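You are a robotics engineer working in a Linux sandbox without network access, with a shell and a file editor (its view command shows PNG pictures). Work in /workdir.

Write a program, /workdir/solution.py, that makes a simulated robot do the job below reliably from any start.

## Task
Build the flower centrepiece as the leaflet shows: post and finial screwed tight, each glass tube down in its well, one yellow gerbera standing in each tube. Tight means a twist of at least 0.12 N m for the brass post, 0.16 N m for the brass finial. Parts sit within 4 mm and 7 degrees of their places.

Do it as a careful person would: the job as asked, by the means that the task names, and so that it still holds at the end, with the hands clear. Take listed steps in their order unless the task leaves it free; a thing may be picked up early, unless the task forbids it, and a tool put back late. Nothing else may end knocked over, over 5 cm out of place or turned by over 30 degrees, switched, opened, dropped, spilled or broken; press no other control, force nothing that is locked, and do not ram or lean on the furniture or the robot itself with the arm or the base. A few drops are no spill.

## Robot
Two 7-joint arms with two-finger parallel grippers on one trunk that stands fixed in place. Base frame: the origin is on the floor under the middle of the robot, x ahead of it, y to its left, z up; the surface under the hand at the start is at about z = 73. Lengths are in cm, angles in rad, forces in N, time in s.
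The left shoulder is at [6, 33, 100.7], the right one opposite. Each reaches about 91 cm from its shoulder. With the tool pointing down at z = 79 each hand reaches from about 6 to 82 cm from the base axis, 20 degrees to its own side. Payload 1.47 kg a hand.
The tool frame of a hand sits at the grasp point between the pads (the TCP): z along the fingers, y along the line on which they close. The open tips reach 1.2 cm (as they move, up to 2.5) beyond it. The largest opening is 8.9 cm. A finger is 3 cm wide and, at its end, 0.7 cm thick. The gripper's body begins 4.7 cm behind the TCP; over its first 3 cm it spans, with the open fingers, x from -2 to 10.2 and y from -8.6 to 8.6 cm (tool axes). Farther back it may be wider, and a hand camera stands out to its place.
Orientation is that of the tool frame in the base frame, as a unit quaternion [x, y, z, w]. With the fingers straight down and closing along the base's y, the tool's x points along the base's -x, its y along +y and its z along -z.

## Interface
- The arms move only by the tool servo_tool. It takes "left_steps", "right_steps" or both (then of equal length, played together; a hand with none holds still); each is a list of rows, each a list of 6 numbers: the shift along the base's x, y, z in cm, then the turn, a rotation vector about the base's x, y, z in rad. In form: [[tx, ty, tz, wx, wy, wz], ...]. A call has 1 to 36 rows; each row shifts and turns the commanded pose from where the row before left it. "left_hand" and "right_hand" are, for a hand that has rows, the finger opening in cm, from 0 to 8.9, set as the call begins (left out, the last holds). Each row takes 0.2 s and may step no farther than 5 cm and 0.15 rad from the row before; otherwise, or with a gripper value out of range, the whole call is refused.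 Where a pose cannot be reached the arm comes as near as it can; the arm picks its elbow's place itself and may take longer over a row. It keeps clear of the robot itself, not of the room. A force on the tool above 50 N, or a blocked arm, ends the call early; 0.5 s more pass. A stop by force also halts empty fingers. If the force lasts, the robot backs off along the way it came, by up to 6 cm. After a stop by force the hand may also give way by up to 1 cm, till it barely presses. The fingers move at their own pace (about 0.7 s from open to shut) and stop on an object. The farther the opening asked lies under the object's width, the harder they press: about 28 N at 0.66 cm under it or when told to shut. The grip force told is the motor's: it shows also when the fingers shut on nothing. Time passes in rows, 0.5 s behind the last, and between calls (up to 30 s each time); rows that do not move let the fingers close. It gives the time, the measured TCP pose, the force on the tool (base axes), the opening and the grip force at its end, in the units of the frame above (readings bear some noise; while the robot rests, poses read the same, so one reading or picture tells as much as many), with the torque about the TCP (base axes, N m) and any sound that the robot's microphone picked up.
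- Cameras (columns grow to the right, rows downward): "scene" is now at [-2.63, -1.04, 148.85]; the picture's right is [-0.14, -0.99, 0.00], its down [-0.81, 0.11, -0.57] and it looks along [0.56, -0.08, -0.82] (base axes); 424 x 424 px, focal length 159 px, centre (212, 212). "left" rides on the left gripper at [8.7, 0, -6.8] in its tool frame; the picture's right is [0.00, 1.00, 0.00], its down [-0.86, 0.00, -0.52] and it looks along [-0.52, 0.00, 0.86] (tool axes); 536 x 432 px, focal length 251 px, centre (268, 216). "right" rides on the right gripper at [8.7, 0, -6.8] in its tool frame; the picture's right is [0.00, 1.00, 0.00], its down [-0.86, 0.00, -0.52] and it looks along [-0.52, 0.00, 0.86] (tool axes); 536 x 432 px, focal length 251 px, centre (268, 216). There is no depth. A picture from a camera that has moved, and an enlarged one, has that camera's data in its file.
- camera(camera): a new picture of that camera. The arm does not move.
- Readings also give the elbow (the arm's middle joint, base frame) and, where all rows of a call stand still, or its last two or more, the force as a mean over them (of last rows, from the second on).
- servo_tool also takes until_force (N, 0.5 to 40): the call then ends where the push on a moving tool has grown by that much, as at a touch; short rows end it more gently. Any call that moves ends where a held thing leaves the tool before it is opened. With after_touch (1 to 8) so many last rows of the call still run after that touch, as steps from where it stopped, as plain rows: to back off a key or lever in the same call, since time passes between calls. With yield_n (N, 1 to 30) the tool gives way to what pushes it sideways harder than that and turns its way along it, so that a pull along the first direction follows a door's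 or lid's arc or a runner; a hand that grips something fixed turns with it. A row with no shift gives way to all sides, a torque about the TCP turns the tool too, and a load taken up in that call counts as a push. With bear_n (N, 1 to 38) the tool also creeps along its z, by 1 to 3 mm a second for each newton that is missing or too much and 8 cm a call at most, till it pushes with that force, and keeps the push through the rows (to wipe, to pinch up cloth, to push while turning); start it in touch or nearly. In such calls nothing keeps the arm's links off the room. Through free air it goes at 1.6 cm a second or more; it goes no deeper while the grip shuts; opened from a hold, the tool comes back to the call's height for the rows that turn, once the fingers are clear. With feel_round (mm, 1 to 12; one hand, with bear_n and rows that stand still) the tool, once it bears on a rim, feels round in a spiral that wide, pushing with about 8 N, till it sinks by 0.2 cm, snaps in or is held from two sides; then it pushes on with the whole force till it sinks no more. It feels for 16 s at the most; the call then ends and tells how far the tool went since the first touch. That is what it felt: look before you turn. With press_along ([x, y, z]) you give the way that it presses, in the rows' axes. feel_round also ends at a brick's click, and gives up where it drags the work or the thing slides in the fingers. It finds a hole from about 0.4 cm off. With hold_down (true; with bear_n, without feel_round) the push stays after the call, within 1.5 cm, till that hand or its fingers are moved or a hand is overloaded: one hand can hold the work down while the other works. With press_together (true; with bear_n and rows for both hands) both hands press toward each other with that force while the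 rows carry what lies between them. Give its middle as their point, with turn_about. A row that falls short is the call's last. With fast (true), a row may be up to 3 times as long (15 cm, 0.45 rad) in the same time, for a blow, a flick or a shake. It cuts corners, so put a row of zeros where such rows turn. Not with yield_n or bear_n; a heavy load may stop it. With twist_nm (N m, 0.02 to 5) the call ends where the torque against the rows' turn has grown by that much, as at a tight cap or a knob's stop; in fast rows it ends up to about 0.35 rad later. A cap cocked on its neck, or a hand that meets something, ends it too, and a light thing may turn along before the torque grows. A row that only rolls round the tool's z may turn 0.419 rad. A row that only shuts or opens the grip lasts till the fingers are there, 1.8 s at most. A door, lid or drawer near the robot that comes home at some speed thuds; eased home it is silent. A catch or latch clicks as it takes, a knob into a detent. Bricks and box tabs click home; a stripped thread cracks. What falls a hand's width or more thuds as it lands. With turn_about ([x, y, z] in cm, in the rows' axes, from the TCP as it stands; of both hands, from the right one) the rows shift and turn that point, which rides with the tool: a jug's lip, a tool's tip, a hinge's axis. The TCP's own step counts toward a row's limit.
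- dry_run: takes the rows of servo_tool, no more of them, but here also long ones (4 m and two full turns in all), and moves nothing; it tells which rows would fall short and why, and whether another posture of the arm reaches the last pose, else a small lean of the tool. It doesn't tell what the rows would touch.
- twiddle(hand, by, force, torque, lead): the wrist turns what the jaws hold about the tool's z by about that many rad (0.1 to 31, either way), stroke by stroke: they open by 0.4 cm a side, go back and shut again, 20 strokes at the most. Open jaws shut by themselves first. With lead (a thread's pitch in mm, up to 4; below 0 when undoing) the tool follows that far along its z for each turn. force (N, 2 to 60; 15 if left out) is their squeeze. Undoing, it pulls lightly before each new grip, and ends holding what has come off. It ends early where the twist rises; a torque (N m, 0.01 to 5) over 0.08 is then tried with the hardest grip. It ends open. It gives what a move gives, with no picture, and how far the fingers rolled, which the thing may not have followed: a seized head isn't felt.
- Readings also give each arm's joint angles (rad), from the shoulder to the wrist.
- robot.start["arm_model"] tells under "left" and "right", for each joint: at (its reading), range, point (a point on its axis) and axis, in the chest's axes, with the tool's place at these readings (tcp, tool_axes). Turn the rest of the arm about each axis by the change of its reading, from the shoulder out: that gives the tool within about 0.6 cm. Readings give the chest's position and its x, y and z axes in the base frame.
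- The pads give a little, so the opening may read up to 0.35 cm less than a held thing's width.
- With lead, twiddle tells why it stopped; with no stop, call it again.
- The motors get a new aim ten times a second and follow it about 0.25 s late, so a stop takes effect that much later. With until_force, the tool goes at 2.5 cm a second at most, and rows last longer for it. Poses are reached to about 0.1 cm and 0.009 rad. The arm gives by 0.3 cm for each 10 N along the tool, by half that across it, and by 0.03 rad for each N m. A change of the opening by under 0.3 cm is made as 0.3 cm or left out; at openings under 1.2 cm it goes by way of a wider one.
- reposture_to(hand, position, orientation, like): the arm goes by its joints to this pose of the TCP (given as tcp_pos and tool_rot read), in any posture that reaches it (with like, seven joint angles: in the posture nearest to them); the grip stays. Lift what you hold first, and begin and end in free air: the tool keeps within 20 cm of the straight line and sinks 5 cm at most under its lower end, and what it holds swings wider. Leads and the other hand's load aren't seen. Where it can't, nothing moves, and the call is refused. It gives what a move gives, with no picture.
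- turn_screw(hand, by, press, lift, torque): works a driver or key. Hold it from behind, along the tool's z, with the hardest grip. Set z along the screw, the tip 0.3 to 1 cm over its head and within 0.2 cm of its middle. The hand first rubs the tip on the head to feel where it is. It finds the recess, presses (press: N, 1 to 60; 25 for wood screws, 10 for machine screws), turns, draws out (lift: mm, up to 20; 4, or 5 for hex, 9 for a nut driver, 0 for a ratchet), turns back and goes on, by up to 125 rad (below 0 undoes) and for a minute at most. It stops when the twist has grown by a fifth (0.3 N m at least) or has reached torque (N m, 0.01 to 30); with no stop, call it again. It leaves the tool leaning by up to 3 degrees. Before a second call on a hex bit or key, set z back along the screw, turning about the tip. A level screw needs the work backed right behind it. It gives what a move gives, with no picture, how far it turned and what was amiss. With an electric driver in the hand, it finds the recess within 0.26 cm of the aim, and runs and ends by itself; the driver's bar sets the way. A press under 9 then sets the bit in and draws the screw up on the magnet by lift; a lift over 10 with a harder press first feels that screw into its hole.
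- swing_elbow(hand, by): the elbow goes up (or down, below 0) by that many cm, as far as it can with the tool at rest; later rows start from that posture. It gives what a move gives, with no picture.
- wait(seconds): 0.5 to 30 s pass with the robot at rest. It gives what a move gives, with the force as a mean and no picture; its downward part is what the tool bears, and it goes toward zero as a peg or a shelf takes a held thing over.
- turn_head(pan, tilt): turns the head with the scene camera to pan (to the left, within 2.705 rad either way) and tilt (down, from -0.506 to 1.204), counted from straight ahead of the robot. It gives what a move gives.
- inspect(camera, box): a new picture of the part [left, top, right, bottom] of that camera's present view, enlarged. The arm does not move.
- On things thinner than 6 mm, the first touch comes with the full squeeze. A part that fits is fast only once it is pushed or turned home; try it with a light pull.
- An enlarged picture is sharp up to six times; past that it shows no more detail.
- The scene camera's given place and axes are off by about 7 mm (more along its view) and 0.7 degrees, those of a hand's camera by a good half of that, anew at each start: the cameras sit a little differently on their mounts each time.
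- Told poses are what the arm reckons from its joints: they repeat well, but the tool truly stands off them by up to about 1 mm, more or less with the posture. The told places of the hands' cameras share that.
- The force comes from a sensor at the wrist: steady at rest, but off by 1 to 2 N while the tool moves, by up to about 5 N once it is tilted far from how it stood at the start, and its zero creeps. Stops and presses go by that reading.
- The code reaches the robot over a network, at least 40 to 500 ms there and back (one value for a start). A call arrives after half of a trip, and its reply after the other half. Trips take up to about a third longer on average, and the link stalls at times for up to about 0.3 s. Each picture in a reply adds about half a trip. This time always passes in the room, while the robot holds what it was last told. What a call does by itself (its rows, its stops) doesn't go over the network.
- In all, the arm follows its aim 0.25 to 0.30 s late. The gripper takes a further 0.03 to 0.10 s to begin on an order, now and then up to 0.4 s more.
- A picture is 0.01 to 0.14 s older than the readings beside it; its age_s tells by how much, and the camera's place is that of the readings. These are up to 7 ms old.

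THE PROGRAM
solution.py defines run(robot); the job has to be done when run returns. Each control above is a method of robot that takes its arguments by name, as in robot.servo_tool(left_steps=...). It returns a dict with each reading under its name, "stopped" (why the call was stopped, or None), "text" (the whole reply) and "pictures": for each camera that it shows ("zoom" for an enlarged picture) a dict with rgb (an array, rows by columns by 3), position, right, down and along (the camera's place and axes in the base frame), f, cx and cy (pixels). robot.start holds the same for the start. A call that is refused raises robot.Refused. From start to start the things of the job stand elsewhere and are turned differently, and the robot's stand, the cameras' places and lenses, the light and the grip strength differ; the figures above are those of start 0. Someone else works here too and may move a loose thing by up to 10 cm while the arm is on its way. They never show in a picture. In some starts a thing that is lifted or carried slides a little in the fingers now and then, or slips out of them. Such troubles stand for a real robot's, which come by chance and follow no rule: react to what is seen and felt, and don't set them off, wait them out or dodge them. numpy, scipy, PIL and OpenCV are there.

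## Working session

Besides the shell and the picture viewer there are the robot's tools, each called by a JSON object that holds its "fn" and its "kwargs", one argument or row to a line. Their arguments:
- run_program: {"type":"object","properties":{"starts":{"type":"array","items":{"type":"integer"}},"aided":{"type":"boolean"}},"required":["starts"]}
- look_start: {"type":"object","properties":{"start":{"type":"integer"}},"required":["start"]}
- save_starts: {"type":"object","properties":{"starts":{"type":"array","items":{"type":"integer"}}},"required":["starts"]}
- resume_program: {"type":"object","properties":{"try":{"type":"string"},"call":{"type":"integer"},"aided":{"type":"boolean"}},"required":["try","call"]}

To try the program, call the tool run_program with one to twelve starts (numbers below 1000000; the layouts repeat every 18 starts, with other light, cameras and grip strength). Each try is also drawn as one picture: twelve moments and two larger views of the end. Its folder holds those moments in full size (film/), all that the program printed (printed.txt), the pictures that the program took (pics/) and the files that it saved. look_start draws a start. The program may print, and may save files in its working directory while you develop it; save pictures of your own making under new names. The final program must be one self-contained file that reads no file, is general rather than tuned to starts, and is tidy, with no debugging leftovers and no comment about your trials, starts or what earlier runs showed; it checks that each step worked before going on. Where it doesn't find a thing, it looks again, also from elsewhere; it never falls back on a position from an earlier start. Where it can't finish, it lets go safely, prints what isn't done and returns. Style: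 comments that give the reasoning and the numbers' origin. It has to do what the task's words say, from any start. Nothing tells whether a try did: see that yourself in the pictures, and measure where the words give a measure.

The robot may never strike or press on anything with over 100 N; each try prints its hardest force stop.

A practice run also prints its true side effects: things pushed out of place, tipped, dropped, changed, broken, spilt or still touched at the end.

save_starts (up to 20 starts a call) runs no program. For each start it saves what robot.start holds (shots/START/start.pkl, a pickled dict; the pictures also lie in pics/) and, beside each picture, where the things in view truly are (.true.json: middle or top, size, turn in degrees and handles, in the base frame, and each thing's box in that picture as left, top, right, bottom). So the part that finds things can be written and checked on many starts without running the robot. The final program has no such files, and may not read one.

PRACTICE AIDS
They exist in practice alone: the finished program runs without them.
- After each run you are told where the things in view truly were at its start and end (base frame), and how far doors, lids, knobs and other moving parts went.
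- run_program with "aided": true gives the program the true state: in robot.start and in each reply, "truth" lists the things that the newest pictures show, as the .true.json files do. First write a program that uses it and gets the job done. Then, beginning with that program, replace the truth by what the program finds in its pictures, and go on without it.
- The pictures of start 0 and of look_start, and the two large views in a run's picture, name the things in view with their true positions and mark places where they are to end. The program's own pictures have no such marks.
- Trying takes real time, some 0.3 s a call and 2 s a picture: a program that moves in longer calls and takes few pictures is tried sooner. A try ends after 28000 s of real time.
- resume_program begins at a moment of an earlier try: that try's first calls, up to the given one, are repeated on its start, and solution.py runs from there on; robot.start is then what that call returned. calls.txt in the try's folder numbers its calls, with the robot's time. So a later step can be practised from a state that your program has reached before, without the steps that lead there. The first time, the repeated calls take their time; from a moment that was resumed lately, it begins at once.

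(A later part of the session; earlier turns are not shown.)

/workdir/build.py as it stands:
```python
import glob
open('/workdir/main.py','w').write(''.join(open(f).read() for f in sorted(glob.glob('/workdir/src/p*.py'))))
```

```bash
cd /workdir && cat src/p5_find.py src/p6_scene.py
```

```text
SEARCH_LOW, SEARCH_HIGH = (20.0, -75.0), (92.0, 50.0)  # the top that the hands can reach


def find_foot(views, ring_z=FOOT_TOP, ring_r=WELL_R):
    """The foot: a big round edge with five small ones inside, its wells or the holder's rings."""
    plan = Plan(SEARCH_LOW, SEARCH_HIGH, 0.2)
    rim = sum(np.array(ring_votes(plan, *edges(plan, view, FOOT_TOP, 0.3), FOOT_R, 0.15)) for view in views)
    small = sum(np.array(ring_votes(plan, *edges(plan, view, ring_z, 0.3), ring_r, 0.15)) for view in views)
    five, angle = five_fold(plan, small[0] / (small[1] + 0.5))
    # The foot scores 0.35 to 0.6 here, and nothing else above 0.2.
    for cell in plan.peaks(np.minimum(rim[0] / (rim[1] + 0.5), 2 * five), 0.24, FOOT_R):
        return Foot(plan.point(cell, TABLE), angle[cell])
    return None


def find_holder(views, table):
    """The holder: five dark rings that are light inside."""
    plan = Plan(SEARCH_LOW, SEARCH_HIGH, 0.2)
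    dark = seen = 0
    for view in views:
        flat = view.lay(view.tones()[..., 2].copy(), plan, TABLE + 0.5)
        weight = np.isfinite(flat) * np.clip(view.steepness(plan.x, plan.y, TABLE) - 0.7, 0, 1)
        dark, seen = dark + weight * np.nan_to_num(np.clip((table[2] - flat) / 0.9, 0, 1)), seen + weight
    dark = dark / (seen + 0.02)
    radius = np.hypot(*plan.offsets(RING_OUT))
    wall, inside = (radius > RING_IN) & (radius < RING_OUT), radius < 0.9
    five, angle = five_fold(plan, correlate(dark, wall / wall.sum() - inside / inside.sum()))
    score = np.minimum(five, cv2.blur(dark.astype(np.float32), (9, 9)))
    for cell in plan.peaks(score, 0.25, WELL_CIRCLE):
        holder = Holder(plan.point(cell, TABLE), angle[cell])
        holder, shares = refine(holder, best_views(views, holder.base))
        if shares.mean() > 0.4:
            return holder
    return None


def find_standing_tubes(views):
    """Likely tubes with their scores, best first: dark rings that line up at the height of a rim."""
    plan = Plan(SEARCH_LOW, SEARCH_HIGH, 0.1)
    score = np.zeros(plan.x.shape)
    for z in (TABLE + TUBE_LENGTH, TABLE + TUBE_LENGTH + 0.5):  # on the table, or in the wooden stand
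        total = weight = 0
        for view in views:
            votes, seen = ring_votes(plan, *dark_lines(plan, view, z), (TUBE_R + TUBE_BORE_R) / 2, 0.1)
            # A rim is dark only from above.  The root lets no single picture carry the vote.
            steep = np.clip((view.steepness(plan.x, plan.y, z) - 0.72) / 0.2, 0, 1)
            total, weight = total + steep * np.sqrt(np.maximum(votes * seen, 0)), weight + steep * seen
        score = np.maximum(score, (total / (weight + 0.35)) ** 2)
    return [(Tube(plan.point(cell, TABLE)), score[cell]) for cell in plan.peaks(score, 0.2, 2 * TUBE_R - 0.2)]


def find_lying_tubes(views, see_through):
    """Likely lying tubes, best first: two faint parallel edges on a top that shows through."""
    plan = Plan(SEARCH_LOW, SEARCH_HIGH, 0.15)
    field = weight = 0
    for view in views:
        one, seen = edges(plan, view, TABLE + TUBE_R, 0.1)
        steep = np.clip(view.steepness(plan.x, plan.y, TABLE) - 0.7, 0, 1)
        field, weight = field + one * steep, weight + seen * steep
    field = field / (weight + 0.1)
    clear = see_through(plan)
    x, y = plan.offsets(TUBE_LENGTH / 2 + 0.5)
    score, angle = np.zeros(plan.x.shape), np.zeros(plan.x.shape)
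    for turn in np.arange(0.0, 180.0, 6.0):
        cos, sin = heading(turn)[:2]
        along, across = x * cos + y * sin, y * cos - x * sin
        lengthwise = -(field * np.exp(-2j * np.radians(turn))).real
        quarters = [(np.abs(across - side) < 0.3) & (np.abs(along - end) < TUBE_LENGTH / 4)
                    for side in (-1.15, 1.15) for end in (-TUBE_LENGTH / 4, TUBE_LENGTH / 4)]
        inside = (np.abs(across) < 1.0) & (np.abs(along) < TUBE_LENGTH / 2 - 0.5)
        votes = np.array([correlate(lengthwise, quarter / quarter.sum()) for quarter in quarters])
        votes = (votes.min(0) + votes.mean(0)) / 2 * (votes.min(0) > 0.05) * correlate(clear, inside / inside.sum()) ** 3
        angle[votes > score] = turn
        score = np.maximum(score, votes)
    return [(Tube(plan.point(cell, TABLE + TUBE_R) - TUBE_LENGTH / 2 * heading(angle[cell]), heading(angle[cell])),
             score[cell]) for cell in plan.peaks(score, 0.12, 4.0)]


class Volume:
    """The space over the table, with the colours that the survey's pictures give each voxel.

    A voxel that all pictures show as gold or green lies in a thing of that
    colour; one through which some picture shows the table is empty.
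    """

    def __init__(self, views, table):
        self.plan = Plan(SEARCH_LOW, SEARCH_HIGH, 0.3)
        self.levels = np.arange(TABLE + 0.2, TABLE + 13.0, 0.4)
        counts = np.zeros((len(self.levels), *self.plan.x.shape, 4), np.float32)
        for view in views:
            tones = view.tones()
            bare = (np.linalg.norm(tones[..., :2] - table[:2], axis=-1) < 0.085) & (tones[..., 2] > table[2] - 0.9)
            masks = np.dstack([is_gold(tones), is_green(tones), bare, np.isfinite(tones[..., 0])]).astype(np.float32)
            for count, z in zip(counts, self.levels):
                count += np.nan_to_num(view.lay(masks, self.plan, z))
        gold, green, self.bare, self.seen = np.moveaxis(counts, -1, 0)
        self.gold = (gold > 0.7 * self.seen) & (self.seen > 1.5)
        self.green = (green > 0.55 * self.seen) & (self.seen > 1.5)

    def blobs(self, mask, highest, least):
        """The points of each lump that begins below a height, if it has enough voxels."""
        labels, count = ndimage.label(ndimage.binary_dilation(mask), np.ones((3, 3, 3)))
        level, row, column = np.nonzero(mask)
        points = np.c_[self.plan.x[row, column], self.plan.y[row, column], self.levels[level]]
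        lumps = (points[labels[mask] == label] for label in range(1, count + 1))
        return [lump for lump in lumps if len(lump) >= least and lump[:, 2].min() < highest]

    def see_through(self, plan):
        """Where, on a finer plan, nothing opaque lies on the table."""
        return (self.bare[0] > 0.15 * self.seen[0])[self.plan.index(np.dstack([plan.x, plan.y]))]

    def ground(self, things):
        """Maps of the bare table and of the height of all that is not one of these things."""
        plan = self.plan
        bare = self.bare[0] > 0.9
        heights = np.cumprod(self.bare < 0.9, axis=0).sum(0) * 0.4
        heights[heights > 12.5] = 27.0  # taller than the volume: as tall as a leaflet

        # The table reaches as far as its colour does.  What hides its far part is a leaflet,
        # which leans back by 36 degrees.
        body = ndimage.binary_opening(bare, np.ones((5, 5)))
        labels, _ = ndimage.label(body)
        body = labels == np.bincount(labels[body]).argmax()
        across = body.sum(0) * plan.cell > 8.0
        near = np.percentile(np.where(body, plan.x, np.inf).min(0)[across], 20)
        on_table = (plan.x > near + 0.6) & ndimage.binary_erosion(across, iterations=3)[None]
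        far = np.where(body, plan.x, -np.inf).max(0)
        heights = np.where(plan.x > far, np.minimum((plan.x - far) * 1.4, 27.0), heights) * on_table
        for thing in things:
            footprint = np.ones(plan.x.shape, bool)
            points = thing.surface()
            footprint[plan.index(points[points[:, 2] < TABLE + 2.2])] = False
            heights[ndimage.distance_transform_edt(footprint) * plan.cell < 1.0] = 0.0
        return bare & on_table, ndimage.grey_opening(heights, (3, 3))


def principal(points):
    """The middle of a lump, its long direction, and its extent along that."""
    centre = points.mean(0)
    direction = np.linalg.svd(points - centre, full_matrices=False)[2][0]
    along = (points - centre) @ direction
    return centre + direction * (along.max() + along.min()) / 2, direction, float(np.ptp(along))


def gold_share(views, points):
    return float(np.mean([is_gold(view.read(view.tones(), points)).mean() for view in views]))


def find_flowers(views, volume):
    """The lying flowers: long green lumps with petals at one end."""
    flowers = []
    for lump in volume.blobs(volume.green & (volume.levels < TABLE + 7)[:, None, None], TABLE + 5, 30):
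        centre, direction, length = principal(lump)
        if not 8.0 < length < 19.0:
            continue
        near = best_views(views, centre)
        both = [Flower(centre - way * length / 2, way) for way in (direction, -direction)]
        petals = [gold_share(near, np.linspace(one.at(HEAD_AT - 0.8), one.at(HEAD_AT + 1.2), 8)) for one in both]
        flower, shares = refine(both[int(np.argmax(petals))], near)
        if max(petals) > 0.2 and shares[0] > 0.4:
            flowers.append(flower)
    return flowers


def find_brass(views, volume, flowers, foot):
    """The loose post and finial, each as the gold lump and attitude that fits it best."""
    best = {}
    for lump in volume.blobs(volume.gold, TABLE + 3.5, 60):
        centre, direction, length = principal(lump * [1, 1, 0])
        if length > 10.0 or apart(centre, foot.base) < 1.0 or any(apart(centre, one.at(HEAD_AT)) < 1.5 for one in flowers):
            continue
        floor = FOOT_TOP if apart(centre, foot.base) < FOOT_R else TABLE
        spot = at_height(lump.mean(0), floor)
        if length > 4.2:
            guesses = [Post(spot + POST_R * UP - way * POST_BODY / 2, way) for way in (direction, -direction)]
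        else:
            guesses = [Post(spot), Finial(spot)]
        near = best_views(views, spot)
        for guess in guesses:
            thing, shares = refine(guess, near)
            if shares.mean() > best.get(thing.name, (0.45, None))[0]:
                best[thing.name] = (shares.mean(), thing)
    return {name: thing for name, (_, thing) in best.items()}



# A grip: the point at a height on the thing's axis lies at a depth past the TCP.  The turn is the
# hand's yaw, counted from the axis if the thing lies.  The fingers come down at the opening.
Grip = collections.namedtuple("Grip", "height depth turn lean roll opening")

MARGIN = 0.35  # the least room that the hand keeps; close looks place things to about 0.1 cm
AMPLE = 1.5  # more room than this is no gain


def grip_pose(thing, grip):
    yaw = grip.turn + (0.0 if thing.upright else bearing(thing.axis))
    pose = pose_at(thing.at(grip.height), wrap(yaw), grip.lean, grip.roll)
    return shifted(pose, -grip.depth * fingers(pose))


def hand_room(pose, gap, obstacles):
    """How far the hand stays from the obstacles, and all but its finger tips from the table."""
    local = (obstacles - pose[:3]) @ tool_axes(*pose[3:])
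    boxes = hand_boxes(gap)
    low, high = boxes[:, 0::2], boxes[:, 1::2]
    local = local[((local > low.min(0) - AMPLE) & (local < high.max(0) + AMPLE)).all(1)][:, None]
    room = np.linalg.norm(np.maximum(np.maximum(low - local, local - high), 0), axis=-1).min(initial=AMPLE)
    return min(room, hand_corners(pose, gap)[32:, 2].min() - TABLE)


class Load:
    """A thing as it sits in the fingers, which centre it between them."""

    def __init__(self, thing, pose, grip):
        axes = tool_axes(*pose[3:])
        self.thing, self.taken_at, self.grip = thing, pose, grip
        self.base = (thing.base - pose[:3]) @ axes * [1, 0, 1]
        self.axis = unit(thing.axis @ axes * [1, 0, 1])
        self.points = (thing.surface() - pose[:3]) @ axes

    def surface(self, pose):
        return pose[:3] + self.points @ tool_axes(*pose[3:]).T

    def at(self, pose):
        """The thing where it is with the hand at this pose."""
        axes = tool_axes(*pose[3:])
        if isinstance(self.thing, Holder):
            return Holder(pose[:3] + axes @ self.base, self.thing.angle + pose[3] - self.taken_at[3])
        return type(self.thing)(pose[:3] + axes @ self.base, axes @ self.axis)

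    def standing(self, base, yaw):
        """The pose of the hand at which the thing stands upright on this point."""
        lean = np.degrees(np.arctan2(self.axis[0], -self.axis[2]))
        return pose_at(base - tool_axes(yaw, lean) @ self.base, wrap(yaw), lean)

    def lying(self, spot, yaw):
        """The pose of the hand at which the thing lies with its middle over this spot."""
        lean = np.degrees(np.arctan(self.axis[2] / self.axis[0]))
        middle = tool_axes(yaw, lean) @ (self.base + self.axis * self.thing.length / 2)
        return pose_at(at_height(spot, TABLE + self.thing.radius) - middle, wrap(yaw), lean)


class Scene:
    """What stands where, and how a hand gets about in it."""

    def __init__(self):
        self.foot = None
        self.loose = []  # the parts that lie about
        self.stacked = 0  # how many of post, holder and finial are on the foot
        self.tubes, self.flowers = set(), set()  # the wells that hold one
        self.clutter = np.zeros((0, 3))  # points on everything else
        self.bare = np.zeros((0, 3))  # points on the bare table

    def of_kind(self, kind):
        return [thing for thing in self.loose if isinstance(thing, kind)]

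    def built(self):
        """The centrepiece as far as it is built."""
        foot = self.foot
        if foot is None:
            return []
        stack = [Post(at_height(foot.base, FOOT_TOP)), foot.twist is not None and foot.holder(), Finial(at_height(foot.base, HUB_TOP))]
        wells = foot.places(WELL_BOTTOM)
        return ([foot] + stack[:self.stacked] + [Tube(wells[index]) for index in self.tubes]
                + [Flower(wells[index] + TUBE_FLOOR * UP) for index in self.flowers])

    def obstacles(self, without=()):
        things = [thing for thing in self.loose + self.built() if thing not in without]
        return np.concatenate([self.clutter] + [thing.surface() for thing in things])

    def ceiling(self):
        """The height above which neither a part nor the centrepiece is in the way."""
        return 2.0 + (WELL_BOTTOM + TUBE_FLOOR + FLOWER_LENGTH if self.flowers else HUB_TOP + FINIAL_HEIGHT)

    def way(self, arm, goal, gap, obstacles, load=None, start=None):
        """A way to a pose: straight up, across above everything, and straight down.

        start is a pose with its joints, if not the present ones.  Returns the
        three waypoints and the joints at the last, or None if there is no way.
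        """
        start, joints = start or (arm.pose, arm.joints)
        tree = KDTree(obstacles) if len(obstacles) else None
        turn = wrap(goal[3] - start[3])
        for turn in (turn, turn - np.copysign(360.0, turn)):  # the short way round may run the wrist to its stop
            goal = np.r_[goal[:3], start[3] + turn, goal[4:]]
            sweep = [start] + between(start, goal, np.inf, 30.0)
            hang = max(pose[2] - hand_corners(pose, gap)[:, 2].min() for pose in sweep)
            if load:
                hang = max([hang] + [pose[2] - load.surface(pose)[:, 2].min() for pose in sweep])
            for level in self.ceiling() + hang + np.array([0.0, 12.0]):
                up, over = (shifted(pose, max(level - pose[2], 0.0) * UP) for pose in (start, goal))
                across, down = between(up, over, 2.5, 4.0), between(over, goal, 2.0)
                track = arm.chain.follow(joints, between(start, up, 2.5) + across + down)
                if track is None:
                    break
                if any(hand_room(pose, gap, obstacles) < MARGIN for pose in down):
                    return None
                links = np.concatenate([arm.chain.links(joints) for joints in track[::2] + track[-1:]])
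                if links[:, 2].min() < TABLE + LINK_R + 1.0 or (tree and tree.query(links)[0].min() < LINK_R + 1.0):
                    break
                if all(hand_room(pose, gap, obstacles) > 1.0
                       and not (load and tree and tree.query(load.surface(pose))[0].min() < 1.0) for pose in across):
                    return [up, over, goal], track[-1]
        return None

    def ways(self, arm, goals, gap, obstacles, load=None, start=None, tries=20):
        """The ways to those of the (cost, pose, label) goals that have one, roomiest and cheapest first."""
        rooms = [hand_room(pose, gap, obstacles) for _, pose, _ in goals]
        ranked = sorted((cost - room, index) for index, ((cost, _, _), room) in enumerate(zip(goals, rooms)) if room > MARGIN)
        for _, index in ranked[:tries]:
            _, pose, label = goals[index]
            way = self.way(arm, pose, gap, obstacles, load, start)
            if way:
                yield way[0], way[1], label

    def choose_grip(self, arm, thing, grips, places, obstacles):
        """The best of the (cost, grip) pairs with which the thing can be taken and brought to one of its places."""
        opening = grips[0][1].opening
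        goals = [(cost, grip_pose(thing, grip), grip) for cost, grip in grips]
        for way, joints, grip in self.ways(arm, goals, opening, obstacles, tries=60):
            load = Load(thing, way[-1], grip)
            if next(self.ways(arm, places(load), opening, obstacles, load, (way[-1], joints)), None):
                return grip
        return None

    def spots(self, arm, without, least):
        """(Cost, point) pairs of bare places with at least this much room: open and handy ones are cheap."""
        room = KDTree(self.obstacles([without])[:, :2]).query(self.bare[:, :2])[0]
        reach = np.linalg.norm(self.bare[:, :2] - arm.shoulder[:2], axis=1)
        cost = np.where(room > least, 0.15 * np.maximum(10.0 - room, 0) + 0.06 * np.maximum(np.abs(reach - 45) - 10, 0), np.inf)
        cost += 0.005 * np.linalg.norm(self.bare - without.middle, axis=1)
        spots = []
        while np.isfinite(cost.min(initial=np.inf)) and len(spots) < 12:
            spots.append((cost.min(), self.bare[cost.argmin()]))
            cost[np.linalg.norm(self.bare - spots[-1][1], axis=1) < 4.0] = np.inf
        return spots


def grips_for(thing, to_stand=False):
    """The (cost, grip) pairs that suit a thing as it stands or lies."""
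    opening = 2 * thing.radius + 2.0
    if isinstance(thing, Flower):
        # The stem is best held above the part that goes into the tube.  The more the hand leans over the
        # head, the lower it must hold the stem to clear the petals, and the farther the flower has to slide.
        holds = [(0.0, 11.9, 18.0), (0.1, 12.1, 9.0), (0.2, 12.3, 0.0), (1.0, 11.0, 27.0), (1.4, 10.0, 34.0)]
        holds += [(cost, height, lean) for cost, height in ((1.5, 10.0), (2.0, 8.5)) for lean in (0.0, 9.0, 18.0, 27.0)]
        return [(cost + abs(roll) / 30 + turn / 400, Grip(height, 1.6, turn, lean if turn else -lean, roll, opening))
                for cost, height, lean in holds for turn in (0.0, 180.0) for roll in (0.0, -12.0, 12.0, -22.0, 22.0)]
    if thing.upright:
        # The finger tips end a little above what lies round the part once it is in its place.
        tips = {"post": 3.0, "holder": RING_HEIGHT + 0.2, "finial": 1.1, "tube": TUBE_LENGTH - 2.4}[thing.name]
        leans = (0.0, 6.0) if isinstance(thing, Holder) else (0.0, 10.0, 20.0, 30.0)
        return [(abs(turn) / 400 + lean / 25, Grip(tips + 1.6 * np.sin(np.radians(lean)), 2.45, turn, lean, 0.0, opening))
                for turn in np.arange(-165.0, 166.0, 15.0) for lean in leans]
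    if to_stand:
        # The hand leans over the top end, so that it leans as far the other way once the thing stands.
        heights = (3.0, 2.2) if isinstance(thing, Post) else (6.5, 5.0)
        choices = [(cost + index / 5, height, turn, lean) for index, height in enumerate(heights)
                   for cost, turn, lean in ((0.0, 180.0, 45.0), (0.1, 180.0, 55.0), (0.2, 180.0, 35.0), (0.5, 180.0, 65.0),
                                            (0.5, 0.0, -35.0), (0.6, 0.0, -25.0), (0.8, 0.0, -15.0))]
    else:
        middle = POST_BODY / 2 if isinstance(thing, Post) else thing.length / 2
        choices = [(abs(lean) / 60 + abs(shift) / 5, middle + shift + np.cos(np.radians(turn)) * lean / 30, turn, lean)
                   for turn in (0.0, 180.0) for lean in (0.0, 15.0, -15.0, 30.0, 45.0) for shift in (0.0, -1.2, 1.2)]
    grips = []
    for cost, height, turn, lean in choices:
        # As deep as leaves the tips' lower edge 0.25 cm above the table.
        cos, sin = np.cos(np.radians(lean)), abs(np.sin(np.radians(lean)))
        grips.append((cost, Grip(height, 2.45 - (thing.radius - 0.25 - 1.6 * sin) / cos, turn, lean, 0.0, opening)))
    return grips
```

```bash
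cd /workdir && cat src/p7_worker.py
```

```text
HOME = {"left": (40.0, 39.6, 108.0), "right": (40.0, -39.6, 108.0)}  # high over the table's two ends
HOME_JOINTS = [0.0, -0.5, 0.0, 1.9, 0.0, 1.2, 0.0]  # elbow up, every joint far from its stops
SURVEY_X = (36.0, 53.0, 70.0)
SURVEY_Y = {"right": (-52.0, -33.0, -14.0), "left": (43.0, 24.0, 5.0)}
SURVEY_HEIGHT = 39.0  # keeps the finger tips above the leaflet


class Worker:
    """The two arms in the scene: getting about, looking, taking and setting down."""

    def __init__(self, robot):
        self.robot, self.scene = robot, Scene()
        self.left, self.right = Arm(robot, "left"), Arm(robot, "right")
        self.calibrated = False
        self.table = None  # its tones
        self.surveys = 0

    def home(self, arm):
        if apart(arm.pose, HOME[arm.side]) < 0.5 and arm.pose[2] > HOME[arm.side][2] - 0.5:
            return
        arm.move(shifted(arm.pose, max(HOME[arm.side][2] - arm.pose[2], 0.0) * UP))
        arm.note(self.robot.reposture_to(hand=arm.side, position=list(HOME[arm.side]), like=HOME_JOINTS,
                                         orientation=list(Rotation.from_matrix(tool_axes(0, 0)).as_quat())))
        arm.rebase()

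    def obstacles(self, arm, without=()):
        other = self.left if arm is self.right else self.right
        return np.concatenate([self.scene.obstacles(without), other.surface()])

    def travel(self, arm, goals, opening=None, without=(), legs=3):
        """Go to the best of the (cost, pose, label) goals, or with two legs to above it; returns its pose and label."""
        gap = arm.load.grip.opening if arm.load else opening or arm.gap
        for _ in range(2):
            for way, _, label in self.scene.ways(arm, goals, gap, self.obstacles(arm, without), arm.load):
                for leg, pose in enumerate(way[:legs]):
                    if np.abs(pose - arm.pose).max() > 0.01:
                        arm.go(pose, step=3.0 if arm.load else 4.0, opening=opening if leg else None)
                return way[-1], label
            self.home(arm)  # its posture may be what stands in the way
        raise Setback(f"the {arm.side} hand finds no clear way")

    def look(self, arm, target, radius, leans=(CAMERA_TILT,), distance=22.0):
        """An enlarged picture of a point from above."""
        outward = bearing(target - arm.shoulder)
        goals = [(rank + abs(turn) / 90 + back / 5, viewpoint(target, distance + back, outward + turn, lean), None)
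                 for rank, lean in enumerate((*leans, 42.0)) for turn in (0, -35, 35, -70, 70) for back in (0, 6)]
        self.travel(arm, goals, OPEN)
        return arm.photo(target, radius)

    def overview(self, arm):
        """Pictures of this hand's half of the table.  Each new survey takes them from other places."""
        shift = [0.0, -5.0, 4.0][self.surveys % 3]
        views = []
        for column, y in enumerate(SURVEY_Y[arm.side]):
            for x in SURVEY_X[::(-1) ** column]:
                pose = viewpoint(np.array([x - abs(shift) / 2, y + shift, TABLE]), SURVEY_HEIGHT, 0.0)
                if arm.chain.follow(arm.joints, between(arm.pose, pose, 3.0)):
                    arm.go(pose, opening=OPEN)
                    views.append(arm.photo())
        self.home(arm)
        return views

    def calibrate(self, arm, views, viewpoints, foot_known):
        """Find how the camera sits on its mount: it must show the same foot from every side."""
        foot = self.scene.foot
        top = at_height(foot.base, FOOT_TOP)
        views = [view for view in views if view.arm is arm and view.steepness(*top) > 0.8 and view.shows(top)]
        for distance, yaw, lean in viewpoints:
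            way = self.scene.way(arm, viewpoint(top, distance, yaw, lean), OPEN, self.obstacles(arm))
            if way:
                arm.go(way[0][-1])
                views.append(arm.photo(top, FOOT_R + 1.5))
        self.home(arm)
        # The mount is off by about 0.4 cm and 0.4 degrees.
        spread = np.r_[np.array(foot.freedom()) * (0.02 if foot_known else 1.0), [0.6] * 3, [0.012] * 3]
        values, shares = fit(views, lambda trial: foot.varied(trial).shape(), np.zeros(len(spread)), spread,
                             (1.6, 0.8, 0.4, 0.2, 0.15), calibrate=True)
        note("calibrate", arm.side, len(views), values.round(3), shares.mean(1).round(2))
        if len(views) < 2 or shares.mean(1).min() < 0.3:
            arm.mount = np.zeros(6)
            raise Setback(f"the {arm.side} camera's pictures of the foot do not agree")
        self.scene.foot = foot.varied(values)
        marble = np.nanmedian(np.concatenate([view.read(view.smooth() - QUIET, circle(top, 3.2)) for view in views]), axis=0)
        arm.white = (arm.white * marble / marble.mean()).astype(np.float32)

    def survey(self):
        """Look over the whole table and note where everything is."""
        scene = self.scene
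        views = self.overview(self.right) + self.overview(self.left)
        self.surveys += 1
        self.place_foot(views)
        if not self.calibrated:
            self.calibrate(self.right, views, ((40, 0, 31), (26, 0, 31), (27, 80, 0), (27, -80, 0), (27, 0, 0)), False)
            toward = bearing(scene.foot.base - self.left.shoulder)
            self.calibrate(self.left, views, ((38, toward, 40), (27, toward, 40), (28, toward + 30, 55), (26, toward - 40, 45),
                                              (27, toward, 15)), True)
            self.calibrated = True
            ring = circle(scene.foot.base, FOOT_R + 2.5)
            self.table = np.nanmedian(np.concatenate([view.read(view.tones(), ring) for view in best_views(views, scene.foot.base)]), axis=0)

        volume = Volume(views, self.table)
        flowers = find_flowers(views, volume)
        brass = find_brass(views, volume, flowers, scene.foot)
        wanted = [brass.get("post"), scene.stacked < 2 and find_holder(views, self.table), brass.get("finial")][scene.stacked:]
        scene.loose = flowers + [thing for thing in wanted if thing]
        standing = [tube for tube, _ in find_standing_tubes(views) if self.is_free(tube)]
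        missing = 5 - len(scene.tubes)
        self.map_clutter(volume, standing[:missing])
        for tube in standing[:missing + 2]:
            if len(scene.of_kind(Tube)) < missing:
                self.confirm(tube, views)
        if len(scene.of_kind(Tube)) < missing:
            for tube in [tube for tube, _ in find_lying_tubes(views, volume.see_through) if self.is_free(tube)][:missing + 2]:
                if len(scene.of_kind(Tube)) < missing:
                    self.confirm(tube, views)
        self.map_clutter(volume)
        note("survey", [(thing.name, thing.middle.round(1), thing.upright) for thing in scene.loose])

    def place_foot(self, views):
        """Find the foot in a survey's pictures, keeping the wells' numbers."""
        known = self.scene.foot
        foot = find_foot(views) if self.scene.stacked < 2 else find_foot(views, POST_TOP + RING_HEIGHT, RING_OUT)
        if foot is None and known is None:
            raise Setback("the foot is not to be seen")
        if known is not None:
            foot = known if foot is None else Foot(foot.base, known.angle + wrap(foot.angle - known.angle, 72.0), known.twist)
            foot = refine(foot, best_views(views, foot.base))[0]
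        self.scene.foot = foot

    def is_free(self, tube):
        """Whether no known thing takes up the place of this supposed tube."""
        points = np.concatenate([thing.surface() for thing in self.scene.loose + self.scene.built()])
        inside = np.linspace(tube.at(1.0), tube.at(TUBE_LENGTH - 1.0), 9)
        if tube.upright:  # from above, the holder's rings and the wells look much like a tube's rim
            return (apart(tube.base, self.scene.foot.base) > FOOT_R
                    and KDTree(points[:, :2]).query(tube.base[:2])[0] > 1.0
                    and all(apart(tube.base, ring) > RING_OUT for holder in self.scene.of_kind(Holder) for ring in holder.places(0.0)))
        return KDTree(points).query(inside)[0].min() > 0.9

    def confirm(self, tube, views):
        """Take a supposed tube into the scene if a close look bears it out."""
        arm = self.left if tube.middle[1] > 15.0 else self.right
        try:
            view = self.look(arm, *tube.sight())
        except Setback:
            return
        tube, shares = refine(tube, [view])
        note("confirm", tube.base.round(2), tube.upright, shares.round(2))
        if shares.mean() > 0.5:
            self.scene.loose.append(tube)

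    def map_clutter(self, volume, others=()):
        scene, plan = self.scene, volume.plan
        bare, heights = volume.ground(scene.loose + scene.built() + list(others))
        heights = ndimage.maximum_filter(heights, 2)
        points = np.dstack([plan.x, plan.y, TABLE + heights])[::3, ::3]
        scene.clutter = points[heights[::3, ::3] > 0]
        inner = ndimage.distance_transform_edt(ndimage.binary_closing(bare, iterations=2)) * plan.cell
        scene.bare = points[(inner[::3, ::3] > 3.5) & (heights[::3, ::3] == 0)]

    def see(self, thing, views):
        """Bring the scene up to date with the newest of these pictures of a loose thing."""
        found = refine(thing, views, (0.8, 0.4, 0.2, 0.12))[0]
        shares = refine(found, views[-1:], ())[1]
        note("see", thing.name, found.base.round(2), found.axis.round(3), getattr(found, "angle", ""), shares.round(2))
        if shares.mean() < 0.4:
            raise Setback(f"the {thing.name} is not where it was")
        self.scene.loose[self.scene.loose.index(thing)] = found
        return found

    def see_foot(self, arm, view=None):
        foot = self.scene.foot
        view = view or arm.photo(at_height(foot.base, FOOT_TOP + 2.0), FOOT_R + 2.5)
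        found, shares = refine(foot, [view], (0.8, 0.4, 0.2, 0.12))
        note("foot", found.base.round(2), round(found.angle, 1), found.twist, shares.round(2))
        if shares[0] < 0.3 or shares.mean() < 0.25:
            raise Setback("the foot is not where it was")
        self.scene.foot = found
        return view

    def take(self, arm, thing, places, to_stand=False):
        """Take a thing so that it can be brought to one of its places.  Returns False if no grip allows that."""
        scene = self.scene
        target, radius = thing.sight()
        views = [self.look(arm, target, radius, (CAMERA_TILT,) if thing.upright else (13.0, CAMERA_TILT))]
        thing = self.see(thing, views)
        for _ in range(2):
            grip = scene.choose_grip(arm, thing, grips_for(thing, to_stand), places, self.obstacles(arm, [thing]))
            if grip:
                break
            self.home(arm)
        else:
            return False
        note("grip", thing.name, np.round(grip, 2))

        # Look once more from just above it: it may have been moved while the hand came.
        pose, _ = self.travel(arm, [(0.0, grip_pose(thing, grip), None)], grip.opening, [thing], legs=2)
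        rise = max(4.0, thing.surface()[:, 2].max() + 1.5 - hand_corners(pose, grip.opening)[:, 2].min())
        arm.go(shifted(pose, rise * UP), opening=grip.opening)
        thing = self.see(thing, views + [arm.photo(target, radius)])
        pose = arm.unwrapped(grip_pose(thing, grip))
        arm.go(shifted(pose, (rise - 1.0) * UP))
        arm.go(shifted(pose, 0.8 * UP), until_force=6.0)
        arm.settle()
        arm.go(pose, step=0.4, until_force=6.0)
        gap = arm.grip(0.0)
        note("gripped", gap, arm.tcp - pose[:3], arm.force)
        if not -0.45 < gap - 2 * thing.radius < 0.2:
            arm.grip(grip.opening)
            raise Setback(f"the fingers did not close on the {thing.name}")
        scene.loose.remove(thing)
        arm.load = Load(thing, arm.measured(), grip)
        return True

    def let_go(self, arm):
        """Open the fingers; returns the thing as it was left."""
        thing, opening = arm.load.at(arm.measured()), arm.load.grip.opening
        arm.load = None
        arm.grip(opening)
        return thing

    def set_down(self, arm, goals):
        """Lower the load on the table at the best of these goals, till it touches."""
        pose, _ = self.travel(arm, goals, legs=2)
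        arm.go(shifted(pose, 3.0 * UP))
        stopped = arm.move(shifted(pose, -0.8 * UP), step=0.4, until_force=3.0)
        note("set down", stopped, arm.tcp - pose[:3], arm.force)
        arm.check_load()
        thing = arm.load.at(pose)
        self.let_go(arm)
        self.scene.loose.append(thing)
        arm.go(shifted(arm.pose, 6.0 * UP), step=2.0)
        return thing

    def standing_places(self, arm, load):
        return [(cost + abs(yaw) / 300, load.standing(spot, yaw), None)
                for cost, spot in self.scene.spots(arm, load.thing, 4.0) for yaw in np.arange(-160.0, 161.0, 20.0)]

    def lying_places(self, arm, load):
        """Places where a thing would lie with its top end toward the robot, for a leaning hand to take it."""
        goals = []
        for cost, spot in self.scene.spots(arm, load.thing, load.thing.length / 2 + 1.5):
            for turn in (-70.0, 70.0, -35.0, 35.0, 0.0):
                yaw = bearing(spot - arm.shoulder) + turn + (180.0 if load.axis[0] > 0 else 0.0)
                goals.append((cost, load.lying(spot, yaw), None))
        return goals

    def shift(self, arm, thing, places, to_stand=False):
        """Move a thing to another place on the table; returns it there, or None if it can't be taken."""
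        if not self.take(arm, thing, lambda load: places(arm, load), to_stand):
            return None
        return self.set_down(arm, places(arm, arm.load))

    def nearest(self, kind, point):
        things = self.scene.of_kind(kind)
        if not things:
            raise Setback(f"no loose {kind.name} is to be seen")
        return min(things, key=lambda thing: np.linalg.norm(thing.middle - point))

    def fetch(self, arm, thing, places):
        """Take a part for one of its places, first standing it up or clearing the room round it if need be."""
        kind, laid = type(thing), False
        for _ in range(6):
            thing = self.nearest(kind, thing.middle)
            if thing.upright or kind is Flower:
                if self.take(arm, thing, places):
                    return
            else:
                moved = self.shift(arm, thing, self.standing_places, to_stand=True)
                if moved is None and not laid:
                    moved = self.shift(arm, self.nearest(kind, thing.middle), self.lying_places)
                    laid = moved is not None
                if moved is not None:
                    thing = moved
                    continue
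            thing = self.nearest(kind, thing.middle)
            others = [tube for tube in self.scene.of_kind(Tube) if tube.upright and tube is not thing and apart(tube.middle, thing.middle) < 14.0]
            if not any(self.shift(arm, tube, self.standing_places) for tube in sorted(others, key=lambda tube: apart(tube.middle, thing.middle))):
                break
        raise Setback(f"there is no room to take the {kind.name}")
```

```bash
cd /workdir && cat src/p8_job.py devrun.py lg.sh off.py
```

```text
# Twists in N m.  The finial gets half as much again as the task's least.  The post gets more than the
# finial, or it would turn on under the finial's twist and carry the holder's rings away from the wells.
POST_TWIST, FINIAL_TWIST = 0.34, 0.24
MOST_TURN = 2.5  # of the rings from the wells; a tube then leans by as much
PITCH = 1.0  # mm; both threads
# How far a part slides onto its stud before the thread begins.
POST_SLIDE, FINIAL_SLIDE = 0.9, 0.4
ATTEMPTS = 5


class Job(Worker):
    """The leaflet's steps."""

    done, surveyed = 0, False

    def upright_places(self, load, base):
        return [(abs(yaw) / 200, load.standing(base, yaw), None) for yaw in np.arange(-120.0, 121.0, 15.0)]

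    def seat(self, place, mouth):
        """Lower the load into its place, a function of the scene.  It begins to enter when its base is at the mouth's height."""
        arm = self.right
        _, label = self.travel(arm, place(arm.load), legs=2)
        self.see_foot(arm)
        pose = min((arm.unwrapped(pose) for _, pose, _ in place(arm.load)), key=lambda pose: abs(pose[3] - arm.pose[3]))
        depth = mouth - arm.load.at(pose).base[2]
        arm.go(shifted(pose, (depth + 1.2) * UP), step=2.0)
        arm.settle()
        stopped = arm.move(shifted(pose, -0.6 * UP), step=0.4, until_force=4.0)
        arm.rest()
        note("seat", bool(stopped), (arm.tcp - pose[:3]).round(2), arm.force)
        arm.check_load()
        for _ in range(2):
            if arm.tcp[2] - pose[2] < 0.25:
                break
            reply = arm.servo([[0] * 6] * 3, bear_n=6.0, feel_round=4.0, press_along=[0.0, 0.0, -1.0])
            arm.rebase()
            note("feel", reply["stopped"], (arm.tcp - pose[:3]).round(2), arm.force)
            arm.check_load()
            if arm.tcp[2] - pose[2] >= 0.25:
                arm.move(shifted(arm.pose, (pose[2] - arm.pose[2] - 0.6) * UP), step=0.4, until_force=4.0)
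                note("seat", (arm.tcp - pose[:3]).round(2), arm.force)
        if arm.tcp[2] - pose[2] > 0.3:
            raise Setback(f"the {arm.load.thing.name} does not go into its place")
        self.let_go(arm)
        arm.go(shifted(arm.pose, 6.0 * UP))

    def put_on(self, kind, base_z, mouth):
        def place(load):
            return self.upright_places(load, at_height(self.scene.foot.base, base_z))

        self.fetch(self.right, self.nearest(kind, self.scene.foot.base), place)
        self.seat(place, mouth)
        self.scene.stacked += 1

    def put_post(self):
        self.put_on(Post, FOOT_STUD_TOP - POST_SLIDE, FOOT_STUD_TOP)

    def put_finial(self):
        self.put_on(Finial, FOOT_TOP + POST_LENGTH - FINIAL_SLIDE, FOOT_TOP + POST_LENGTH)

    def put_holder(self):
        def place(load):
            foot = self.scene.foot
            aligned = foot.angle - load.thing.angle + load.taken_at[3]
            return [(abs(wrap(yaw)) / 200, load.standing(at_height(foot.base, POST_TOP), yaw), None) for yaw in aligned + 72.0 * np.arange(5)]

        self.fetch(self.right, self.nearest(Holder, self.scene.foot.base), place)
        self.seat(place, FOOT_TOP + POST_LENGTH)
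        self.scene.foot.twist = 0.0
        self.scene.stacked += 1

    def come_onto(self, part, tips):
        """Bring the open fingers down round a part of the stack, with their tips at this height."""
        arm, scene = self.right, self.scene
        opening = 2 * part.radius + 2.0

        def pose(yaw):
            return pose_at(at_height(scene.foot.base, tips + tip_length(2 * part.radius)), yaw)

        goal, _ = self.travel(arm, [(abs(yaw) / 100, pose(yaw), None) for yaw in (0.0, 30.0, -30.0, 60.0, -60.0)], opening, legs=2)
        self.see_foot(arm)
        goal = arm.unwrapped(pose(goal[3]))
        arm.go(shifted(goal, 5.5 * UP), opening=opening)
        arm.go(shifted(goal, 0.8 * UP), until_force=6.0)
        arm.settle()
        arm.go(goal, step=0.4, until_force=6.0)

    def lift_off(self, part):
        self.right.grip(2 * part.radius + 2.0)
        self.right.go(shifted(self.right.pose, 6.0 * UP))

    def twiddle(self, by, twist):
        """Turn what is between the right fingers; returns whether the twist was reached."""
        reply = self.right.note(self.robot.twiddle(hand="right", by=by, force=20.0, torque=twist, lead=float(np.copysign(PITCH, by))))
        self.right.rebase()
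        note("twiddle", by, twist, reply["stopped"], reply.get("fingers rolled"), self.right.pose.round(2))
        return "rose to the torque" in (reply["stopped"] or "")

    def tighten(self, part, tips, twist):
        """Run a part down its thread (some 25 to 40 rad) to the finial's twist, then give it its own."""
        self.come_onto(part, tips)
        tight = any(self.twiddle(31.0, FINIAL_TWIST) for _ in range(5))
        if tight and twist > FINIAL_TWIST:
            self.twiddle(1.5, twist)  # a weak grip may slip before this, which does no harm
        self.lift_off(part)
        if not tight:
            raise Setback(f"the {part.name} did not come tight")

    def tighten_post(self):
        self.tighten(Post, FOOT_TOP + 3.4, POST_TWIST)

    def align_holder(self):
        """Turn the holder till its rings are over the wells."""
        arm = self.right
        for _ in range(3):
            self.look_at_foot(arm)
            if abs(self.scene.foot.twist) < 0.8:
                return
            self.come_onto(Holder, POST_TOP + RING_HEIGHT + 0.2)
            arm.grip(0.0)
            arm.go(arm.pose - [0, 0, 0, self.scene.foot.twist, 0, 0])
            self.scene.foot.twist = 0.0
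            self.lift_off(Holder)

    def tighten_finial(self):
        for _ in range(3):
            self.tighten(Finial, HUB_TOP + 1.5, FINIAL_TWIST)
            self.look_at_foot(self.right)
            if abs(self.scene.foot.twist) < MOST_TURN:
                return
            self.come_onto(Finial, HUB_TOP + 1.1)
            self.twiddle(-2.5, 0.6)
            self.lift_off(Finial)
            self.align_holder()
        raise Setback("the holder's rings do not stay over the wells")

    def look_at_foot(self, arm):
        """Measure the foot and the holder on it from above."""
        foot = self.scene.foot
        view = self.look(arm, at_height(foot.base, POST_TOP), FOOT_R + 0.5, distance=26.0)
        if foot.twist is not None:  # the holder may have turned by more than a fit can follow
            turns = np.arange(-36.0, 36.0, 4.0)
            dark = [np.nanmean(view.read(view.tones()[..., 2].copy(), np.linspace(at_height(foot.base, POST_TOP + 0.8), five_places(at_height(foot.base, POST_TOP + 0.8), foot.angle + turn), 12)[4:8])) for turn in turns]
            foot.twist = turns[np.argmin(dark)]
        self.see_foot(arm, view)

    def put_tube(self):
        scene = self.scene
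        well = min(set(range(5)) - scene.tubes)

        def place(load):
            # Rings and wells differ by a degree or so: aim between them.
            foot = scene.foot
            return self.upright_places(load, five_places(at_height(foot.base, WELL_BOTTOM), foot.angle + foot.twist)[well])

        tubes = scene.of_kind(Tube)
        self.fetch(self.right, self.nearest(Tube, scene.foot.base) if not tubes else min(tubes, key=lambda tube: (not tube.upright, apart(tube.base, scene.foot.base))), place)
        self.seat(place, POST_TOP + RING_HEIGHT)
        scene.tubes.add(well)

    def watch(self):
        """Put the right camera where it sees the left hand's work from the side."""
        target = at_height(self.scene.foot.base, TUBE_TOP + 8.0)
        goals = [(abs(yaw + 125) / 40 + abs(lean + 20) / 30, viewpoint(target, 34.0, yaw, lean), None)
                 for yaw in (-125.0, -110.0, -140.0, -95.0) for lean in (-20.0, -10.0, 0.0)]
        if not any(np.abs(self.right.unwrapped(pose) - self.right.pose).max() < 2.0 for _, pose, _ in goals):
            self.home(self.left)
            self.travel(self.right, goals, OPEN)

    def flower_places(self, load, wells):
        """Poses with the stem as deep in a tube as the fingers allow."""
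        goals, obstacles = [], self.obstacles(self.left)
        for rank, well in enumerate(wells):
            floor = self.scene.foot.places(WELL_BOTTOM + TUBE_FLOOR)[well]
            for way in np.arange(-95.0, 16.0, 5.0):  # of the fingers; these keep the hand side on to the right camera
                pose = load.standing(floor, way + load.grip.turn)
                pose = shifted(pose, max(TUBE_TOP + 0.42 - hand_corners(pose, 0.0)[:16, 2].min(), 0.0) * UP)
                if all(hand_room(shifted(pose, -back * fingers(pose)), load.grip.opening, obstacles) > MARGIN for back in (3.0, 6.5)):
                    goals.append((3.0 * rank + abs(way + 40) / 80, pose, well))
        return goals

    def see_stem(self):
        """Measure how the flower sits in the left hand, from the side."""
        load, pose = self.left.load, self.left.measured()
        axes = tool_axes(*pose[3:])

        def held(change):
            axis = Rotation.from_rotvec([0.0, change[2], 0.0]).apply(load.axis)
            return load.base + load.grip.height * (load.axis - axis) + [change[0], 0.0, change[1]], axis

        def shape(change):
            base, axis = held(change)
            return Flower(pose[:3] + axes @ base, axes @ axis).shape(load.grip.height - 3.0)

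        view = self.right.photo(load.at(pose).at(5.0), 8.0)
        change, shares = fit([view], shape, np.zeros(3), [1.0, 0.6, 0.15], (2.0, 1.0, 0.5, 0.25, 0.15))
        note("stem", change.round(3), shares.round(2))
        if shares.mean() < 0.45:
            raise Setback("the stem is not to be seen under the left hand")
        load.base, load.axis = held(change)

    def put_flower(self):
        arm, scene = self.left, self.scene
        self.watch()
        self.see_foot(self.right)
        # The farthest tube comes first, so that the hand never reaches past a standing flower.
        wells = sorted(scene.tubes - scene.flowers, key=lambda well: -apart(scene.foot.places(0.0)[well], arm.shoulder))
        # The flower whose head lies nearest the foot comes first, while there is the most room for the camera.
        self.nearest(Flower, scene.foot.base)
        flower = min(scene.of_kind(Flower), key=lambda flower: apart(flower.at(HEAD_AT + 5.0), scene.foot.base))
        self.fetch(arm, flower, lambda load: self.flower_places(load, wells[:1]))
        goal, well = self.travel(arm, self.flower_places(arm.load, wells), legs=2)
        arm.settle()
        self.see_stem()
        pose = min((arm.unwrapped(pose) for _, pose, _ in self.flower_places(arm.load, [well])), key=lambda pose: abs(pose[3] - goal[3]))
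        above = TUBE_TOP + 1.5 - arm.load.at(pose).base[2]
        arm.go(pose_at(at_height(pose, arm.pose[2]), *pose[3:]))
        arm.go(shifted(pose, above * UP), step=2.0)
        arm.settle()
        stopped = arm.move(pose, step=0.5, until_force=4.0)
        note("plant", stopped, (arm.tcp - pose[:3]).round(2), pose.round(1), arm.force)
        arm.check_load()
        if arm.tcp[2] - pose[2] > 1.5:
            raise Setback("the stem does not go into its tube")
        self.let_go(arm)
        arm.go(shifted(arm.pose, -6.5 * fingers(arm.pose)), step=1.0)
        arm.go(shifted(arm.pose, 10.0 * UP))
        scene.flowers.add(well)

    def recover(self):
        """Put back what the hands hold and clear them away."""
        for arm in (self.left, self.right):
            arm.rest()
            arm.rebase()
            if arm.load and arm.holds():
                self.set_down(arm, [(0.0, arm.load.taken_at, None)])
            arm.load = None
            self.home(arm)

    def build(self):
        steps = [("post on the foot", self.put_post), ("post tight", self.tighten_post), ("holder on the post", self.put_holder),
                 ("rings over the wells", self.align_holder), ("finial on the post", self.put_finial), ("finial tight", self.tighten_finial)]
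        steps += [(f"tube {number}", self.put_tube) for number in range(1, 6)]
        steps += [(f"flower {number}", self.put_flower) for number in range(1, 6)]
        failures = 0
        while self.done < len(steps) and failures < ATTEMPTS:
            name, step = steps[self.done]
            try:
                if not self.surveyed:
                    self.recover()
                    self.survey()
                    self.surveyed = True
                note("STEP", name)
                step()
                self.done, failures = self.done + 1, 0
            except Setback as setback:
                print(f"{name}: {setback}")
                failures, self.surveyed = failures + 1, False
        self.recover()
        print("Not done: " + ", ".join(name for name, _ in steps[self.done:]) if self.done < len(steps) else "The centrepiece is built.")


def note(*words):
    pass


def run(robot):
    Job(robot).build()
"""Development wrapper: logs notes, views and (when aided) the truth."""
import sys,pickle,traceback,time; sys.path.insert(0,'/workdir')
import main, numpy as np
np.set_printoptions(precision=2,suppress=True,linewidth=200)
class Spy:
    def __init__(s,r): s.r=r; s.start=r.start; s.Refused=r.Refused; s.n=0; s.truth=r.start.get('truth',[]); s.t=0
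    def __getattr__(s,k):
        f=getattr(s.r,k)
        def g(**kw):
            s.n+=1; rep=f(**kw); s.t=rep.get('time',s.t); s.last=rep
            if rep.get('truth'): s.truth=rep['truth']
            txt=rep.get('text','')
            extra=[l for l in txt.split('\n') if l and not l.startswith(('time','left_','right_','chest','head pan','truth','It is shown')) and 'joints allow' not in l and 'changed by as much' not in l]
            if k not in('camera','inspect') and extra: print('   #%d %s: %s'%(s.n,k,' | '.join(extra)[:400]),file=LOG,flush=True)
            return rep
        return g
def run(robot,hook=None,resume=None,attempts=None):
    global LOG
    LOG=open('log.txt','w'); spy=Spy(robot); views=[]
    KEY={'tube':'glass','flower':'gerbera'}
    def tr(name,p):
        c=[t for t in spy.truth if KEY.get(name,name) in t['name'] and 'stand' not in t['name'] and 'rest' not in t['name']]
        if not c: return ''
        t=min(c,key=lambda t:np.linalg.norm(np.array(t['centre'])-p)); return 'TRUE %s yaw %s tilt %s z %s'%(t['centre'],t['yaw'],t['tilt'],t['foot_top_z'])
    def note(*w):
        x=''
        if w[0]=='see': x=tr(w[1],w[2]+w[3]*{'flower':8.2,'tube':5,'post':4}.get(w[1],0))
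        if w[0]=='foot': x=tr('foot',w[1])
        if w[0] in('seat','plant','set down','feel','stem') :
            a=job.left if w[0] in('plant','stem') else job.right
            if a.load:
                th=a.load.at(a.measured()); x='est %s '%th.middle+tr(th.name,th.middle)
        if w[0]=='STEP':
            snaps[spy.n]=pickle.dumps(dict(start=spy.start,job={k:v for k,v in job.__dict__.items() if k not in('robot','left','right') and not callable(v)},arms={a.side:{k:v for k,v in a.__dict__.items() if k!='robot'} for a in(job.left,job.right)}))
            pickle.dump(snaps,open('snaps.pkl','wb'))
        print('#%d t%.0f v%d'%(spy.n,spy.t,len(views)),*w,x,file=LOG,flush=True)
    main.note=note
    def pr(*w): print(*w); note('PRINT',*w)
    main.print=pr
    init=main.View.__init__
    def vinit(v,pic,arm):
        init(v,pic,arm); views.append(dict(call=spy.n,side=arm.side,gap=v.gap,told_place=v.told_place,told_axes=v.told_axes,focal=v.focal,centre=v.centre,pose=arm.pose.copy()))
    main.View.__init__=vinit
    snaps={}
    if resume:
        import glob; S=pickle.loads(pickle.load(open(sorted(glob.glob('/workdir/runs/%s*/snaps.pkl'%resume[0]))[-1],'rb'))[resume[1]]); spy.start=S['start']; spy.n=resume[1]
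    job=main.Job(spy)
    if resume:
        job.__dict__.update(S['job'])
        for a in(job.left,job.right): a.__dict__.update(S['arms'][a.side])
    if attempts: main.ATTEMPTS=attempts
    if hook: hook(job,spy,note)
    try: job.build()
    except Exception: traceback.print_exc(); traceback.print_exc(file=LOG)
    finally:
        pickle.dump(dict(views=views,cal={a.side:(a.mount,a.white) for a in(job.left,job.right)},scene=job.scene,table=job.table),open('views.pkl','wb'))
        print('calls',spy.n,'pictures',len(views),'time %.0f'%spy.t,'cpu %.0f'%time.process_time())
#!/bin/bash
# usage: lg.sh run from to
f=$(ls -d /workdir/runs/$1*/ | tail -1)log.txt
sed -E "s/(left|right) joints allow a turn about the tool's z of: \[[^]]*\]( \| )?//; s/stopped in row [0-9]+ \((left|right) hand\): the force on the tool changed by as much as was asked; the commanded pose now lies on the row's line, as far along as the tool got/TOUCH/; s/np\.(False_|True_)/\1/g; s/array//g" $f | grep -v -E "servo_tool: *(TOUCH)?$" | awk -v a=${2:-0} -v b=${3:-99999} '{n=$1; sub("#","",n); if(n+0>=a && n+0<=b) print}' | cut -c1-${W:-230}
import pickle,glob,sys,time,os
os.system('python3 /workdir/build.py')
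from main import *
from mont import mont
np.set_printoptions(precision=3,suppress=True,linewidth=220)
class FA:
    def __init__(s,side): s.side=side; s.mount=np.zeros(6); s.white=np.ones(3,np.float32)
def mkview(d,A):
    v=View.__new__(View); v.__dict__.update(d); v.arm=A[d['side']]; return v
def load(n,cal=True):
    f=sorted(glob.glob(f'/workdir/runs/*_start{n}/survey.pkl'))[-1]; D=pickle.load(open(f,'rb'))
    A={s:FA(s) for s in('left','right')}
    if cal and os.path.exists(f'/workdir/cal/{n}.pkl'):
        for s,(m,w) in pickle.load(open(f'/workdir/cal/{n}.pkl','rb')).items(): A[s].mount=m; A[s].white=w
    V=[mkview(d,A) for d in D['views']]
    T={}
    for t in D['truth']:
        k=[k for k in('foot','holder','glass','gerbera','post','finial','stand','rest') if k in t['name']]
        if k and not any(np.linalg.norm(np.array(t['centre'])-u['centre'])<.5 for u in T.get(k[0],[])): T.setdefault(k[0],[]).append(t)
    return V,T,A
def starts(): return sorted({int(f.split('_start')[1].split('/')[0]) for f in glob.glob('/workdir/runs/*/survey.pkl')})
def top(img):
    img=np.nan_to_num(np.asarray(img,float))[::-1,::-1]
    if img.ndim==2: img=np.repeat(img[...,None],3,2)
    return np.clip(img,0,255).astype('u1')[:,:,::-1].copy()
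def overlay(v,bodies,s=1):
    im=cv2.resize(v.rgb[:,:,::-1].copy(),None,fx=s,fy=s,interpolation=cv2.INTER_CUBIC)
    sm=v.rgb.astype('f')
    for b,c in bodies:
        t=Trace(v,sm,b,c,.2)
        for u,w in t.outline(b):
            u,w=int(round((u+.5)*s-.5)),int(round((w+.5)*s-.5))
            if 0<=u<im.shape[1] and 0<=w<im.shape[0]: im[w,u]=(0,0,255)
    return im
def runviews(run):
    d=sorted(glob.glob(f'/workdir/runs/{run}*/'))[-1]; D=pickle.load(open(d+'views.pkl','rb'))
    A={s:FA(s) for s in('left','right')}
    for s,(m,w) in D['cal'].items(): A[s].mount=m; A[s].white=w
    V=[]
    files=[f for f in sorted(glob.glob(d+'pics/*.png')) if not os.path.basename(f).startswith('000')]
    for m,f in zip(D['views'],files[-len(D['views']):]):
        v=mkview(m,A); v.file=f; V.append(v)
    def get(i):
        v=V[i]
        if not hasattr(v,'rgb'): v.rgb=cv2.imread(v.file)[:,:,::-1].copy()
        return v
    return get,D
```

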